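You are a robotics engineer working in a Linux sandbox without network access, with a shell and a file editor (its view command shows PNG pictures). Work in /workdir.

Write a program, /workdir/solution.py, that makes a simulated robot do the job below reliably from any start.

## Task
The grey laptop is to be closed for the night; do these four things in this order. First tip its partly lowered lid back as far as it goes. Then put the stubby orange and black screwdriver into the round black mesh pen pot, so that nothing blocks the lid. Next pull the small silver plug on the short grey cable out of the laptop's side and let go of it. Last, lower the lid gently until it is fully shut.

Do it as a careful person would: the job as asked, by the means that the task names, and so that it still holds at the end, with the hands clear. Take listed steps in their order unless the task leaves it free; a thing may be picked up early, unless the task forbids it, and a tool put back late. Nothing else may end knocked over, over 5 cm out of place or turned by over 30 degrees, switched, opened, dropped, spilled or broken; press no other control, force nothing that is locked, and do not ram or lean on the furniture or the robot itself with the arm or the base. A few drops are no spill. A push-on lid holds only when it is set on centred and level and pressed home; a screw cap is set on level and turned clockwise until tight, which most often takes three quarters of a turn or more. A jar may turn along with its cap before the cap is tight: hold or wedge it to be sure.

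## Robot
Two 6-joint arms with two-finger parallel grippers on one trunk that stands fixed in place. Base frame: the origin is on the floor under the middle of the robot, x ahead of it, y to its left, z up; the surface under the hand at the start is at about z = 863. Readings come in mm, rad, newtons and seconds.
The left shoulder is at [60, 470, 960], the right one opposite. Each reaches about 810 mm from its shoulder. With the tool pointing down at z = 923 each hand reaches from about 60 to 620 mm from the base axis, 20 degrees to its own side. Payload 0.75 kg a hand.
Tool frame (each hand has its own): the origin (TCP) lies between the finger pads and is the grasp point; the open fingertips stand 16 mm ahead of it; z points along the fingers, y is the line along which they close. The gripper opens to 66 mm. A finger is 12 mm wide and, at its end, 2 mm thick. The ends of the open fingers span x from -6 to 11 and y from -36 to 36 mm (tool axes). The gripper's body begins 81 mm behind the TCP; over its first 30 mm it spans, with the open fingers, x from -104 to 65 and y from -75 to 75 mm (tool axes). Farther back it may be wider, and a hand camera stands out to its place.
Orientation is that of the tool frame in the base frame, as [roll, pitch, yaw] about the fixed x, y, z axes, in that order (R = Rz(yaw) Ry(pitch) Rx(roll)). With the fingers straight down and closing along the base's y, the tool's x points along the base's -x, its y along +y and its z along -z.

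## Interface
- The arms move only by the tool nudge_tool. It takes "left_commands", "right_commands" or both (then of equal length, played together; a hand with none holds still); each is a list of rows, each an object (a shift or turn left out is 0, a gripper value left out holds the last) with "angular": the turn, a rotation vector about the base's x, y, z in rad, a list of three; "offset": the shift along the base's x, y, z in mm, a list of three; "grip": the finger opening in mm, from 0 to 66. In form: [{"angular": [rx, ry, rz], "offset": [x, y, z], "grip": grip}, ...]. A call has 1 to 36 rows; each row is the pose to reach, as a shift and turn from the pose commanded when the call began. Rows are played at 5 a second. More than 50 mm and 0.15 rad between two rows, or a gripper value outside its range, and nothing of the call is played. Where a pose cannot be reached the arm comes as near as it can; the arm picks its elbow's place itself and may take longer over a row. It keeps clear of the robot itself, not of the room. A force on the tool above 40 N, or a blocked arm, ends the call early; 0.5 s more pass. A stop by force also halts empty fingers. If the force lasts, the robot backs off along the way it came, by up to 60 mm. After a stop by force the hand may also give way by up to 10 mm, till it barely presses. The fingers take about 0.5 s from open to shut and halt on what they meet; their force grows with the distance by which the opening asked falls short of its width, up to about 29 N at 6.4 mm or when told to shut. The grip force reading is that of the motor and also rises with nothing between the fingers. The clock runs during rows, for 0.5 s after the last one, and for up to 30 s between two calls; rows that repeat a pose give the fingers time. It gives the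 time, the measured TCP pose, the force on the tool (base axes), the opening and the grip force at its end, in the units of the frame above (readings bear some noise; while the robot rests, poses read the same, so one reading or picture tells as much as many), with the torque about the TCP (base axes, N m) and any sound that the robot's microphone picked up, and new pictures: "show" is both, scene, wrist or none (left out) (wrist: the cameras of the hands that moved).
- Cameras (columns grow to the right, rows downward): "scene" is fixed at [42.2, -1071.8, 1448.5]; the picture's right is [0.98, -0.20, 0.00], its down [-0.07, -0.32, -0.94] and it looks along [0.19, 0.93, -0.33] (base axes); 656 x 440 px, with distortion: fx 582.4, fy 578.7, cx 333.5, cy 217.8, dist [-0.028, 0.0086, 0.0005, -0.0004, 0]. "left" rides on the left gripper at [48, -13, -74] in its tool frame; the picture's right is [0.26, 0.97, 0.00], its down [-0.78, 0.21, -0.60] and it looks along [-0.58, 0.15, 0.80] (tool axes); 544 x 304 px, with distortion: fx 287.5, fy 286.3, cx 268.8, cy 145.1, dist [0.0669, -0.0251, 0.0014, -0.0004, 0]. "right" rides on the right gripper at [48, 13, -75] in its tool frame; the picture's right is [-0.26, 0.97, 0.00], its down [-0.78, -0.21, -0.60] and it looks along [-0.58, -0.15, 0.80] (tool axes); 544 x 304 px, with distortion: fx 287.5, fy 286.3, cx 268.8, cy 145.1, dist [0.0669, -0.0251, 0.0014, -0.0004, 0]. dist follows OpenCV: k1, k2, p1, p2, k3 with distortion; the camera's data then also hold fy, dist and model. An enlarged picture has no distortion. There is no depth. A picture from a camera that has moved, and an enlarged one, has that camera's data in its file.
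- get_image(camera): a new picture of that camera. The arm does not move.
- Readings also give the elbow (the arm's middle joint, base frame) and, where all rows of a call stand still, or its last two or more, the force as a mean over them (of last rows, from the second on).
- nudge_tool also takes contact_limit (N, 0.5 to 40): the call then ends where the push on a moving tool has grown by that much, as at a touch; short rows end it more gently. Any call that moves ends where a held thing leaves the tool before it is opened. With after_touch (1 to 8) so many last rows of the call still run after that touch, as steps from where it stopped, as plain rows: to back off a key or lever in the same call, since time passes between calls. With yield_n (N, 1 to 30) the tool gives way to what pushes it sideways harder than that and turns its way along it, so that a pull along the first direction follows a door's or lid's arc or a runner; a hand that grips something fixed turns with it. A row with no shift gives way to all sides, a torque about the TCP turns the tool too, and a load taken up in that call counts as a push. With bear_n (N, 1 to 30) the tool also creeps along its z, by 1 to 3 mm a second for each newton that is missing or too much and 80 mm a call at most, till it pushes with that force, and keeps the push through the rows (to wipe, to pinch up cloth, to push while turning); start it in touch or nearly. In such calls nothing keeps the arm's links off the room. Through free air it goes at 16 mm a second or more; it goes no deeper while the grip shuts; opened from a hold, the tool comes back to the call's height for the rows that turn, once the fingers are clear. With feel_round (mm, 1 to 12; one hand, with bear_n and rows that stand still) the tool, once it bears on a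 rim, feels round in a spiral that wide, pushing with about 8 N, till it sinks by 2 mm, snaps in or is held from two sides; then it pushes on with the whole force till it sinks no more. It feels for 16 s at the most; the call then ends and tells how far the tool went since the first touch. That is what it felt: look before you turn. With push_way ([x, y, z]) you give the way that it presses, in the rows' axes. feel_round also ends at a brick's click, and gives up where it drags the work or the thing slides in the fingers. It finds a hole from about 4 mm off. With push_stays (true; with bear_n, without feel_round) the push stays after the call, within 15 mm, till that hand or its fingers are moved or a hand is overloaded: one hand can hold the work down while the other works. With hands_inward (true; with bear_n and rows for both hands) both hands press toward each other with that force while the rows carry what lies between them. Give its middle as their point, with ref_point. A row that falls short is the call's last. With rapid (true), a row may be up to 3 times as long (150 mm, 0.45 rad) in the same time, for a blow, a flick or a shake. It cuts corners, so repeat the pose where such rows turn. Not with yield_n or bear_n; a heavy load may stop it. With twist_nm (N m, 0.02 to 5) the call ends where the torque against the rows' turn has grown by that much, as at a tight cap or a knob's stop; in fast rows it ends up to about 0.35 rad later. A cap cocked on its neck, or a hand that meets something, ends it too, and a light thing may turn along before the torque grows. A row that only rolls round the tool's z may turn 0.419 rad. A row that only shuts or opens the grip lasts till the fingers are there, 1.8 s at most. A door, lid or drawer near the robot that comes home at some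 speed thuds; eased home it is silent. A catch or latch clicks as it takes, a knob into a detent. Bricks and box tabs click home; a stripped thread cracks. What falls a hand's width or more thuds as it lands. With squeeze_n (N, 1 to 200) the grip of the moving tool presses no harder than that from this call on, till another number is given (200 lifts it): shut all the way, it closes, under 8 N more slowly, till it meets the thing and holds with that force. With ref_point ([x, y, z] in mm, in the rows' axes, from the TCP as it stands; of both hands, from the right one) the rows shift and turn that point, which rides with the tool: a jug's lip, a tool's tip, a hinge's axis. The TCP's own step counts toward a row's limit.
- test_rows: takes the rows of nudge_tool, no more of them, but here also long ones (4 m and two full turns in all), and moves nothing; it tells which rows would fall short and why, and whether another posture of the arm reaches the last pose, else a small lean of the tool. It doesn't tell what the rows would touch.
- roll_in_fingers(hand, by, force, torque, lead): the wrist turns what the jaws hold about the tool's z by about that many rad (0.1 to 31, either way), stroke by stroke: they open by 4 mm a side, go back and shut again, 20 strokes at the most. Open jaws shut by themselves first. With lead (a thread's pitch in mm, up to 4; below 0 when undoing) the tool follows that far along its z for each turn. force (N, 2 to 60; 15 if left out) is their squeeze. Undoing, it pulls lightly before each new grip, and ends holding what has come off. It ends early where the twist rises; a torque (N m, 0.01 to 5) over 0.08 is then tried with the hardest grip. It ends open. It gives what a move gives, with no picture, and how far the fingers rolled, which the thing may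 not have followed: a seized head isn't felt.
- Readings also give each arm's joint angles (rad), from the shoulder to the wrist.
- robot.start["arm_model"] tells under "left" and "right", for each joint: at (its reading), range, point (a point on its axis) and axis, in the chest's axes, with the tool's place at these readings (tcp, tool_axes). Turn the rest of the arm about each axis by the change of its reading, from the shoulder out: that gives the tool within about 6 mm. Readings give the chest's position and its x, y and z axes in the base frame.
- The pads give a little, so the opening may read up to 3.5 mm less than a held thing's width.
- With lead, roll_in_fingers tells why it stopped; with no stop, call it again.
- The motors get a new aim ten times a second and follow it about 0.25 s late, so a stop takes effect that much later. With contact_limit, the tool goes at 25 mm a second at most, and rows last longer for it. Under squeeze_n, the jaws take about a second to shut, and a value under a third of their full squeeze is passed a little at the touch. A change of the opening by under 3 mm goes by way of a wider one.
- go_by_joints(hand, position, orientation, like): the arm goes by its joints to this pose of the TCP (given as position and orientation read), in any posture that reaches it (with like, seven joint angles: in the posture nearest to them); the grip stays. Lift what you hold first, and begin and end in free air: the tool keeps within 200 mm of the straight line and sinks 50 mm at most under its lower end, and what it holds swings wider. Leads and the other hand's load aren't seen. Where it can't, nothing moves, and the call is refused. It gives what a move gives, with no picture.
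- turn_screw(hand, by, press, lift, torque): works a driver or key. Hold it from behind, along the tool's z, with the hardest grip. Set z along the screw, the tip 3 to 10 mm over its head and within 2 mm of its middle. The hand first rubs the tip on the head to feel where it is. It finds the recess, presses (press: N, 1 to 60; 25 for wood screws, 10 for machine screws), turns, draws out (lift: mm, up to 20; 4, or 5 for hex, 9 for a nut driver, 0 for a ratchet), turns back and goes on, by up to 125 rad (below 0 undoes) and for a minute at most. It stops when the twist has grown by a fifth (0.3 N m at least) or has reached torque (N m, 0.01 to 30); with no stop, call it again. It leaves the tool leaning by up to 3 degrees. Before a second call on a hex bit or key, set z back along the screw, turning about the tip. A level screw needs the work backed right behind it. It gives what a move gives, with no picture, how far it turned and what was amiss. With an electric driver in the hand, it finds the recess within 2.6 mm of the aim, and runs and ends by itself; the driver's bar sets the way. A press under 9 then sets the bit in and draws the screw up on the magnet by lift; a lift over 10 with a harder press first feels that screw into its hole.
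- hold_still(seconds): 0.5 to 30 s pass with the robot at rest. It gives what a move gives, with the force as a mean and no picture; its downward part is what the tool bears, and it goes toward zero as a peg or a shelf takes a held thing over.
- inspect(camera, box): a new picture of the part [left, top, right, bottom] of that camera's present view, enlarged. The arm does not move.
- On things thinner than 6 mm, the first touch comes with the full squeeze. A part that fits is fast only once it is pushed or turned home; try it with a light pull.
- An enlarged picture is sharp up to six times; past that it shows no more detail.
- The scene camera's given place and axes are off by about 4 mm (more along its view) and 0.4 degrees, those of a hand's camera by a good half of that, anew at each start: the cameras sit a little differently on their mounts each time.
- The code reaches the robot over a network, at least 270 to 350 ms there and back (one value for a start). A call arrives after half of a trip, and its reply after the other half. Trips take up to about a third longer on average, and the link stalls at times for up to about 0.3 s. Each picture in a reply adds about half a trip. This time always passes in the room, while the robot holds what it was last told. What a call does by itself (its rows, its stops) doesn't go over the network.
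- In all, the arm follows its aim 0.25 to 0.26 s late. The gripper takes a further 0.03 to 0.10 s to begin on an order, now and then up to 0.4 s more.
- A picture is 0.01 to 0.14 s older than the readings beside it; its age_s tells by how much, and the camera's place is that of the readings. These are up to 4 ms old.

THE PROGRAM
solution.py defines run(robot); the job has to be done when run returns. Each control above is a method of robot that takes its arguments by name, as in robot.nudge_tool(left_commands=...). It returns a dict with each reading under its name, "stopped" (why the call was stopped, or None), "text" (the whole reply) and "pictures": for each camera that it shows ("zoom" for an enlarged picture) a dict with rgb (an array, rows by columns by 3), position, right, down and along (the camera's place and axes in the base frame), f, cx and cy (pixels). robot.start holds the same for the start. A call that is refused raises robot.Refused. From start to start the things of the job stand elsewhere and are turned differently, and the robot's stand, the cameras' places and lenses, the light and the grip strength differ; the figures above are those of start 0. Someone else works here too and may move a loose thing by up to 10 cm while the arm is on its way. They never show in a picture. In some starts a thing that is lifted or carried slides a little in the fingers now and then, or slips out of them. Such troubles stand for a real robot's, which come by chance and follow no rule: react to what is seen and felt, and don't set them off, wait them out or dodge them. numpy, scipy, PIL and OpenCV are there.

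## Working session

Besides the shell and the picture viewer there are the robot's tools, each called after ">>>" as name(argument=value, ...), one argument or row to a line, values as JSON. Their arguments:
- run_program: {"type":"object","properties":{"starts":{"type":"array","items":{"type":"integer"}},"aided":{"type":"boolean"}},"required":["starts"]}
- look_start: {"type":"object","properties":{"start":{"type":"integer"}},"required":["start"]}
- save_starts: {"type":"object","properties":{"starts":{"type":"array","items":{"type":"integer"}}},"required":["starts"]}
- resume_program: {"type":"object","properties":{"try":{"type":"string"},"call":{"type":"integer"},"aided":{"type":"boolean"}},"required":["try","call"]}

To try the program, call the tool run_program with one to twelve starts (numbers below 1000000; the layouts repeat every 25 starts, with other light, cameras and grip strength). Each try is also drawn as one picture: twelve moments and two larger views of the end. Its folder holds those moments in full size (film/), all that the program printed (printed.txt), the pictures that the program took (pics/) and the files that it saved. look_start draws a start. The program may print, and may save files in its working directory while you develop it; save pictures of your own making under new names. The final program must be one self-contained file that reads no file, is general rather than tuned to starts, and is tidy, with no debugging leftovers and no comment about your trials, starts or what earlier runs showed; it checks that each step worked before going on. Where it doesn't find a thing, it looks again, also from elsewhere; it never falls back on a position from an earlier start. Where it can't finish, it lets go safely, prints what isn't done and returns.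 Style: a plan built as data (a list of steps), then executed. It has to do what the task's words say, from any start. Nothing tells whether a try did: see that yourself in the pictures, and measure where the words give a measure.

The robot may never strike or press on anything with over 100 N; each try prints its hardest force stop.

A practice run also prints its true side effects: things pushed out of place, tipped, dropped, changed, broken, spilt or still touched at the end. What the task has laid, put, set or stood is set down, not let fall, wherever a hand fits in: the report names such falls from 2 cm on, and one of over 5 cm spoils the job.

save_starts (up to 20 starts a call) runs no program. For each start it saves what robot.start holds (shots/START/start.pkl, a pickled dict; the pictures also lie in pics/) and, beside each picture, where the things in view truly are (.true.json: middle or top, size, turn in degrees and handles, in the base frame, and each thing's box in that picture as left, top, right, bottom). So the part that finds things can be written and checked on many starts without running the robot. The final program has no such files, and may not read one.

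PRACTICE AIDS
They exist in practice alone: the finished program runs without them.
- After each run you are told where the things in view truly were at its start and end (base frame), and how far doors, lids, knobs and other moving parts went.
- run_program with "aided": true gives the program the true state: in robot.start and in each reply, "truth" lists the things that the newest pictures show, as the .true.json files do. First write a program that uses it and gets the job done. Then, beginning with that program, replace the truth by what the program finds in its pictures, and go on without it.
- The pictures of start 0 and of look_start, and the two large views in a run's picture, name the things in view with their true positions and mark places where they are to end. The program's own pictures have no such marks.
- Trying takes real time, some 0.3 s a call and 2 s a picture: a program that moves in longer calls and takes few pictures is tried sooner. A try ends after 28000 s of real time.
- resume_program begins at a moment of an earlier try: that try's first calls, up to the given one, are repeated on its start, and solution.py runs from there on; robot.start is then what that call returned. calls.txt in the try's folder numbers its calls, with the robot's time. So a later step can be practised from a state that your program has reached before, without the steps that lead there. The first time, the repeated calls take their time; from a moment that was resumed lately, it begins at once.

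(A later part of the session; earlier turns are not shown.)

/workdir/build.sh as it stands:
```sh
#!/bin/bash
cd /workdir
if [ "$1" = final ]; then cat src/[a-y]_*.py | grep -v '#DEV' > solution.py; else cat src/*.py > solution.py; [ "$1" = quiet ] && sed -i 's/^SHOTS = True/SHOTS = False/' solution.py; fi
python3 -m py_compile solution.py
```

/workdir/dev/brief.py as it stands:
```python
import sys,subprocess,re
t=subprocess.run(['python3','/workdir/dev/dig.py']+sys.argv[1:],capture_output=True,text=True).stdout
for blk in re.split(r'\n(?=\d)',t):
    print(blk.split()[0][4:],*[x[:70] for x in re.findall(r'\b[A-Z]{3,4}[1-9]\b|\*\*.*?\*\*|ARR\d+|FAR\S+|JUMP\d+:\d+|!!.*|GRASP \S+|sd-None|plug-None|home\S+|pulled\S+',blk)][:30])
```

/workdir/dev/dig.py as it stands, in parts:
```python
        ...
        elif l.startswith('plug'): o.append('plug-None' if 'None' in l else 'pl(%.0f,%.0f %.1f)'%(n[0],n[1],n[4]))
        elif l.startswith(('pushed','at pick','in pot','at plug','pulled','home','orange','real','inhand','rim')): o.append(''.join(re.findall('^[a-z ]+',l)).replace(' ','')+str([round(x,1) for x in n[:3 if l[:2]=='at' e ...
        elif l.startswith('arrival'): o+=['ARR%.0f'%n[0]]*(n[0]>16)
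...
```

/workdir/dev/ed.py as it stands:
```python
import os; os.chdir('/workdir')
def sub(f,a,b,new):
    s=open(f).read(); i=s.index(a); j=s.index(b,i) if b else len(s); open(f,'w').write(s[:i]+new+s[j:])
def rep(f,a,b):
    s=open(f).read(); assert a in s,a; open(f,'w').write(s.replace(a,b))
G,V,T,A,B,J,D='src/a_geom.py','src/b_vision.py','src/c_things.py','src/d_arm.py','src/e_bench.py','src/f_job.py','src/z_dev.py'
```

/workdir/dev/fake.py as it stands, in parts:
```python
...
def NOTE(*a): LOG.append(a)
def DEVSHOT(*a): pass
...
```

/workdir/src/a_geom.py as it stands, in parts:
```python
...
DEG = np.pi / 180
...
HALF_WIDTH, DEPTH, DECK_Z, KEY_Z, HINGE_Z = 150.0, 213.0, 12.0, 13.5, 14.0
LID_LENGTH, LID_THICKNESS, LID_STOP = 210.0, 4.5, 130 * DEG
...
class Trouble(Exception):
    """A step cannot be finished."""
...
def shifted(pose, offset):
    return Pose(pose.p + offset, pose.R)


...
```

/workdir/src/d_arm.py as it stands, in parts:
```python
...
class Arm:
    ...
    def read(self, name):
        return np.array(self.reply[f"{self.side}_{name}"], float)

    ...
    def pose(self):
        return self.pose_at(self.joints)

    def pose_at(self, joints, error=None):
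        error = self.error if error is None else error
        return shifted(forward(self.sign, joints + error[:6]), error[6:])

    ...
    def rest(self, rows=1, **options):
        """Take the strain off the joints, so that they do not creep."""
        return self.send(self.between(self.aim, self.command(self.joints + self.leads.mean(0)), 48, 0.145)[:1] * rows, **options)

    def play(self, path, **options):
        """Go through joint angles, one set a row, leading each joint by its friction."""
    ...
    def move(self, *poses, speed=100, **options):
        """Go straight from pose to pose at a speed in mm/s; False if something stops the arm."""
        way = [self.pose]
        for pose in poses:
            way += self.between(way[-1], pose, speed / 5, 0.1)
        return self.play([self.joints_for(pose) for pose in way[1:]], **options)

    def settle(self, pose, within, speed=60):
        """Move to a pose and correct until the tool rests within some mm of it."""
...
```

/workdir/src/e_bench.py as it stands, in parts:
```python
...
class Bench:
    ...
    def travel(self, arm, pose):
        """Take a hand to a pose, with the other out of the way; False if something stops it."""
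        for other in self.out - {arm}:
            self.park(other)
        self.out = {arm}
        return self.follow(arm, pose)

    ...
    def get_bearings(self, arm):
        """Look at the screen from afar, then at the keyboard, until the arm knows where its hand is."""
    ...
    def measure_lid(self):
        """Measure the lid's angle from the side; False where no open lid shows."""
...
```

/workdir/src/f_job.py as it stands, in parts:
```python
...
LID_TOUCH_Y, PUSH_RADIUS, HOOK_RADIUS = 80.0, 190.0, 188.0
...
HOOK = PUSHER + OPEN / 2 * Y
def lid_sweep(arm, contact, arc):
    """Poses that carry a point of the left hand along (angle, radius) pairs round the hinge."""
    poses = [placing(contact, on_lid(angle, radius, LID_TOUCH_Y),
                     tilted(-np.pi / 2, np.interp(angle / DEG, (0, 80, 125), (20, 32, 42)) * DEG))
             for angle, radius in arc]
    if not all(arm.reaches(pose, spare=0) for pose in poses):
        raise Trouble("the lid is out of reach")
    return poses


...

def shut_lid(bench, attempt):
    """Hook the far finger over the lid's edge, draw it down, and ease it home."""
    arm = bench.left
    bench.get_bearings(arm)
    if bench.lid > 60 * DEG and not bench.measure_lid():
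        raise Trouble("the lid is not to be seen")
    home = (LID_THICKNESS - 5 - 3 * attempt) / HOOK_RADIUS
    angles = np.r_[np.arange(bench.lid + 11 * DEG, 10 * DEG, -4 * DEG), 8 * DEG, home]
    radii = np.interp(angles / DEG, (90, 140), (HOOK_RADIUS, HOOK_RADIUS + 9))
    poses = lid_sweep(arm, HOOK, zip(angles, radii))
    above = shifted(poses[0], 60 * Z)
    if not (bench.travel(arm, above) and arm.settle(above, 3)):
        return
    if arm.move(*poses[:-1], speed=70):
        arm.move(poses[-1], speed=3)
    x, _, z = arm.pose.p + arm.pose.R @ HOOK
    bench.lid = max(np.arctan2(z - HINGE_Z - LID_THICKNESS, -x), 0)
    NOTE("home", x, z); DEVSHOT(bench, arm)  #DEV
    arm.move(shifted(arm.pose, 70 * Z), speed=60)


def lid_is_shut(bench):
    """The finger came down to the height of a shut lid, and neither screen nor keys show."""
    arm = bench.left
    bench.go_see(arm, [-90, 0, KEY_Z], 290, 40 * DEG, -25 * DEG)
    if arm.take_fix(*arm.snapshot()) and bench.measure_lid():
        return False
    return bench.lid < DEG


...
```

```bash
cd /workdir; python3 - <<'E'
exec(open('dev/ed.py').read())
sub(J,'def shut_lid(bench, attempt):','def lid_is_shut','''def hooked_angle(pose):
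    """The angle to which the hook holds the lid down with the hand at a pose."""
    x, _, z = pose.p + pose.R @ HOOK
    return np.arctan2(z - HINGE_Z - LID_THICKNESS, -x)


def ease_home(arm, press):
    """Lower the hook by the wrist alone, which moves more smoothly than the arm, then press lightly."""
    arm.rest()
    first, *path = arm.joints + np.outer(np.arange(1, 35), [0, 0, 0, 0, 0.007, 0])
    if arm.play([first] + [joints for joints in path if hooked_angle(arm.pose_at(joints)) > -1.3 * DEG]):
        NOTE("eased", hooked_angle(arm.pose) / DEG, arm.joints)  #DEV
        arm.move(shifted(arm.pose, -(press + max(hooked_angle(arm.pose), 0) * HOOK_RADIUS) * Z), speed=3)


def shut_lid(bench, attempt):
    """Hook the far finger over the lid's edge, draw it down, and ease it home."""
    arm = bench.left
    bench.get_bearings(arm)
    if bench.lid > 60 * DEG and not bench.measure_lid():
        raise Trouble("the lid is not to be seen")
    angles = np.r_[np.arange(bench.lid + 11 * DEG, 10 * DEG, -4 * DEG), 9 * DEG, 2.5 * DEG + LID_THICKNESS / HOOK_RADIUS]
    radii = np.interp(angles / DEG, (90, 140), (HOOK_RADIUS, HOOK_RADIUS + 9))
    poses = lid_sweep(arm, HOOK, zip(angles, radii))
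    above = shifted(poses[0], 60 * Z)
    if not (bench.travel(arm, above) and arm.settle(above, 3)):
        return
    if arm.move(*poses[:-1], speed=70) and arm.move(poses[-1], speed=8):
        NOTE("ajar", hooked_angle(arm.pose) / DEG, arm.joints)  #DEV
        ease_home(arm, 3 + 3 * attempt)
    bench.lid = max(hooked_angle(arm.pose), 0)
    NOTE("home", hooked_angle(arm.pose) / DEG); DEVSHOT(bench, arm)  #DEV
    arm.move(shifted(arm.pose, 70 * Z), speed=60)


''')
rep(J,'(0, 80, 125), (20, 32, 42)','(0, 80, 125), (28, 32, 42)')
E
sed -n '/^def shut_lid/,/^# ---/p' src/f_job.py | tail -14
sed -i "s/'pulled','home',/'pulled','home','ajar','eased',/; s/n\[:3 if l\[:2\]=='at' else 5\]/n[:3 if l[:2]=='at' else 1 if l[:2] in('aj','ea') else 5]/" dev/dig.py; sed -i 's/|home\\S+/|home\\S+|ajar\\S+|eased\\S+/' dev/brief.py
./build.sh quiet; OMP_NUM_THREADS=1 timeout 550 python3 dev/fake.py 40 none 2>&1 | tail -8; sed -n 1,200p dev/fake.py | cut -c1-220 | head -90
```

```text
    NOTE("home", hooked_angle(arm.pose) / DEG); DEVSHOT(bench, arm)  #DEV
    arm.move(shifted(arm.pose, 70 * Z), speed=60)


def lid_is_shut(bench):
    """The finger came down to the height of a shut lid, and neither screen nor keys show."""
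    arm = bench.left
    bench.go_see(arm, [-90, 0, KEY_Z], 290, 40 * DEG, -25 * DEG)
    if arm.take_fix(*arm.snapshot()) and bench.measure_lid():
        return False
    return bench.lid < DEG


# ---------------------------------------------------------------- the screwdriver
40 (True, (), (), (), 0)
time [200.2 249.8 267.6]
import sys,traceback
exec(open('/workdir/dev/lib.py').read())
from multiprocessing import Pool
from collections import Counter
LOG=[]
def NOTE(*a): LOG.append(a)
def DEVSHOT(*a): pass
def DEVBENCH(b): W.bench=b
class Refused(Exception): pass
class Fake:
    Refused=Refused
    def __init__(s,i,mode):
        s.rng=rng=np.random.default_rng(i); s.start=shot(i%25)[0]; s.mode=mode
        s.frame=Pose(np.array([rng.choice([455,505]),rng.choice([16,66,116]),863.]),about_z(23*DEG))
        s.arms={k:Arm(s,k) for k in('left','right')}
        for A in s.arms.values():
            A.refer_to(s.frame);A.error[:6]+=rng.normal(size=6)*np.array([.5,.5,.8,2.5,1.5,1.5])*DEG;A.q=A.joints;A.w=66.
        s.lid=70*DEG;s.pot=np.array([-259,-150,0.]);s.plug=SOCKET-11*Y;s.held=None;s.inpot=False;s.t=0;s.ev=[];s.moved=False
        while True:
            az=rng.uniform(-np.pi,np.pi); c=np.array([rng.uniform(-195,-45),rng.uniform(-130,130),30]); h=c-31*level(az)
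            if h[0]<-25: break
        s.sd=Screwdriver(h,az); s.desc=[s.frame.p[:2],h[:2].round(),round(az/DEG)]
    def get_image(s,camera): return dict(pictures={camera:s.start['pictures'][camera]})
    def drop(s,A):
        P=A.pose_at(A.q);h=P.p+P.R@s.held[1];a=P.R@s.held[2];s.held=None
        if np.linalg.norm((h-s.pot)[:2])<30: s.inpot=True;s.sd=None;return
        az=np.arctan2(a[1],a[0])
        while min(np.linalg.norm((h+l*level(az)-s.pot)[:2])-r for l,r in((-8,17),(30,13),(55,3),(78,3)))<40: h=h+3*unit((h-s.pot)*[1,1,0])
        s.sd=Screwdriver(np.r_[h[:2],support_height(h)+17.3],az)
    def nudge_tool(s,**k):
        side='left' if 'left_commands' in k else 'right';A=s.arms[side];rows=k[side+'_commands'];base=prev=A.aim;stopped=None
        assert 1<=len(rows)<=36
        for r in rows:
            aim=Pose(base.p+r['offset'],Rotation.from_rotvec(r['angular']).as_matrix()@base.R)
            assert np.linalg.norm(aim.p-prev.p)<=50 and np.linalg.norm(turn_between(prev.R,aim.R))<=.15
            A.aim=prev=aim;q=inverse(A.sign,aim)
            if np.any(q<[-3.05,-1.8,.21,-3.05,0.02,-3.05]) or np.any(q>[3.05,1.222,3.1,3.05,2.2,3.05]): s.ev.append('limit')
            if abs(q-A.q).max()>.5: s.ev.append('jump')
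            q=q+sag(q);A.q=np.clip(A.q,q-JOINT_PLAY,q+JOINT_PLAY);P=A.pose_at(A.q);s.t+=.2
            pts=P.p+np.vstack([HAND_BODY,*[finger_outline(sd,A.w,l) for sd in(1,-1) for l in (20,40,65)]])@P.R.T
            if np.any((np.hypot(*(pts-s.pot).T[:2])<42)&(pts[:,2]<98)) and np.linalg.norm((P.p-s.pot)[:2])>30: s.ev.append('hitpot')
            if 'pot' in s.mode and not s.moved and np.linalg.norm(P.p-s.pot-50*Z)<s.rng.uniform(100,220):
                s.moved=True
                while True:
                    p=s.pot+s.rng.uniform(30,100)*level(s.rng.uniform(0,6.3))
                    if np.hypot(max(-213-p[0],0),max(-150-p[1],0))>43 and (s.frame.R@p)[0]>-215 and p[1]>-215: break
                s.pot=p;s.desc.append(p.round())
            if side=='left' and A.w<3: t=P.p+P.R@PUSHER;s.lid=min(max(s.lid,np.arctan2(t[2]-14,-t[0])),LID_STOP) if np.hypot(t[0],t[2]-14)<205 else s.lid
            if side=='left' and s.inpot and P.p[2]<45: s.lid=0
            if 'grip' in r:
                A.w=r['grip']
                if A.w==0 and s.held: A.w=35.
                elif A.w==0 and s.sd and np.linalg.norm(P.p+P.R@PAD-s.sd.hold)<8: A.w=35.;s.held=(A,(s.sd.hold-P.p)@P.R,level(s.sd.azimuth)@P.R)
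                elif A.w==0 and np.linalg.norm(P.p-s.plug)<15: A.w=10.;s.plug=s.plug-28*Y
                elif s.held and s.held[0] is A: s.drop(A)
            elif s.held and 'slip' in s.mode and 'slip' not in s.ev and s.rng.random()<.03:
                s.drop(A);A.w=0.;stopped='slip';s.ev.append('slip');s.desc.append(s.sd and (s.sd.hold.round(),round(s.sd.azimuth/DEG)));break
        s.t+=.8;o=dict(text='',stopped=stopped,pictures=s.start['pictures'])
        for n,A in s.arms.items(): o[n+'_joint angles']=np.insert(A.q,2,0).round(3);o[n+'_grip_width']=A.w
        s.last=s.arms[side]
        return o
def vis(v,p): return v.sample(v.free,np.array([p]))[0]>.5
def find_laptop(v,s): return Pose(W.frame.p+W.rng.normal(size=3)*[6,6,0],W.frame.R),W.lid
def fit_mount(p,m): return m
def _fix(self,pic,j,o):
    T=W.arms[self.side];T.load=self.load;v=T.view_of(pic,j,o)
    if W.lid<.3 or (v.sample(v.free,KEYS)>.5).sum()<16: return 0
    self.error=T.error.copy();return 50
Arm.take_fix=_fix
def _far(self,shots,lid):
    T=W.arms[self.side];vs=[T.view_of(*s) for s in shots]
    E=[on_lid(W.lid,r,np.linspace(-140,140,10)) for r in(PAGE_FROM,PAGE_TO)]+[on_lid(W.lid,np.linspace(35,190,10),y) for y in(-145,145)]
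    c=[sum(v.sample(v.free,e).sum() for v in vs) for e in E]
    if 'v' in W.mode: sys.stdout.write(f'{self.side} {[int(x) for x in c]} {[T.pose_at(s[1]).p.round().tolist() for s in shots[-2:]]}\n')
    if len(vs)>1 and min(c)>=5: self.doubt=FAIR;W.ev+=['far%d'%len(vs)]*(len(vs)>2)
    return lid
Arm.take_far_fix=_far
def lid_angle(v): return W.lid if W.lid>.3 else None
def find_pot(vs,a,r,n=0): return W.pot.copy() if abs((W.pot-a)[:2]).max()<=r and sum(vis(v,W.pot+96*Z+38*level(t)) for v in vs for t in np.arange(12)*np.pi/6)>=(3 if n else 7) else None
def find_screwdriver(vs,n,e=None): return W.sd if W.sd and not W.held and any(vis(v,W.sd.hold-12*level(W.sd.azimuth)) for v in vs) else None
def find_load(v,l): return l
def orange_in_pot(v,p): return 600*W.inpot
def find_plug(v): return Plug(W.plug,0.) if vis(v,W.plug) else None
def one(i):
    global W,print
    W=Fake(i,sys.argv[2]);LOG.clear();msg=[];pr=print;print=lambda *a:msg.append(a[0][:60])
    try: run(W)
    except Exception: msg.append(traceback.format_exc()[-500:])
    print=pr
    tr=[l[1].strip().split('\n')[-1] for l in LOG if l[0]=='TROUBLE']; ff=sum(l[0]=='first fixes' and not l[2] for l in LOG)
```

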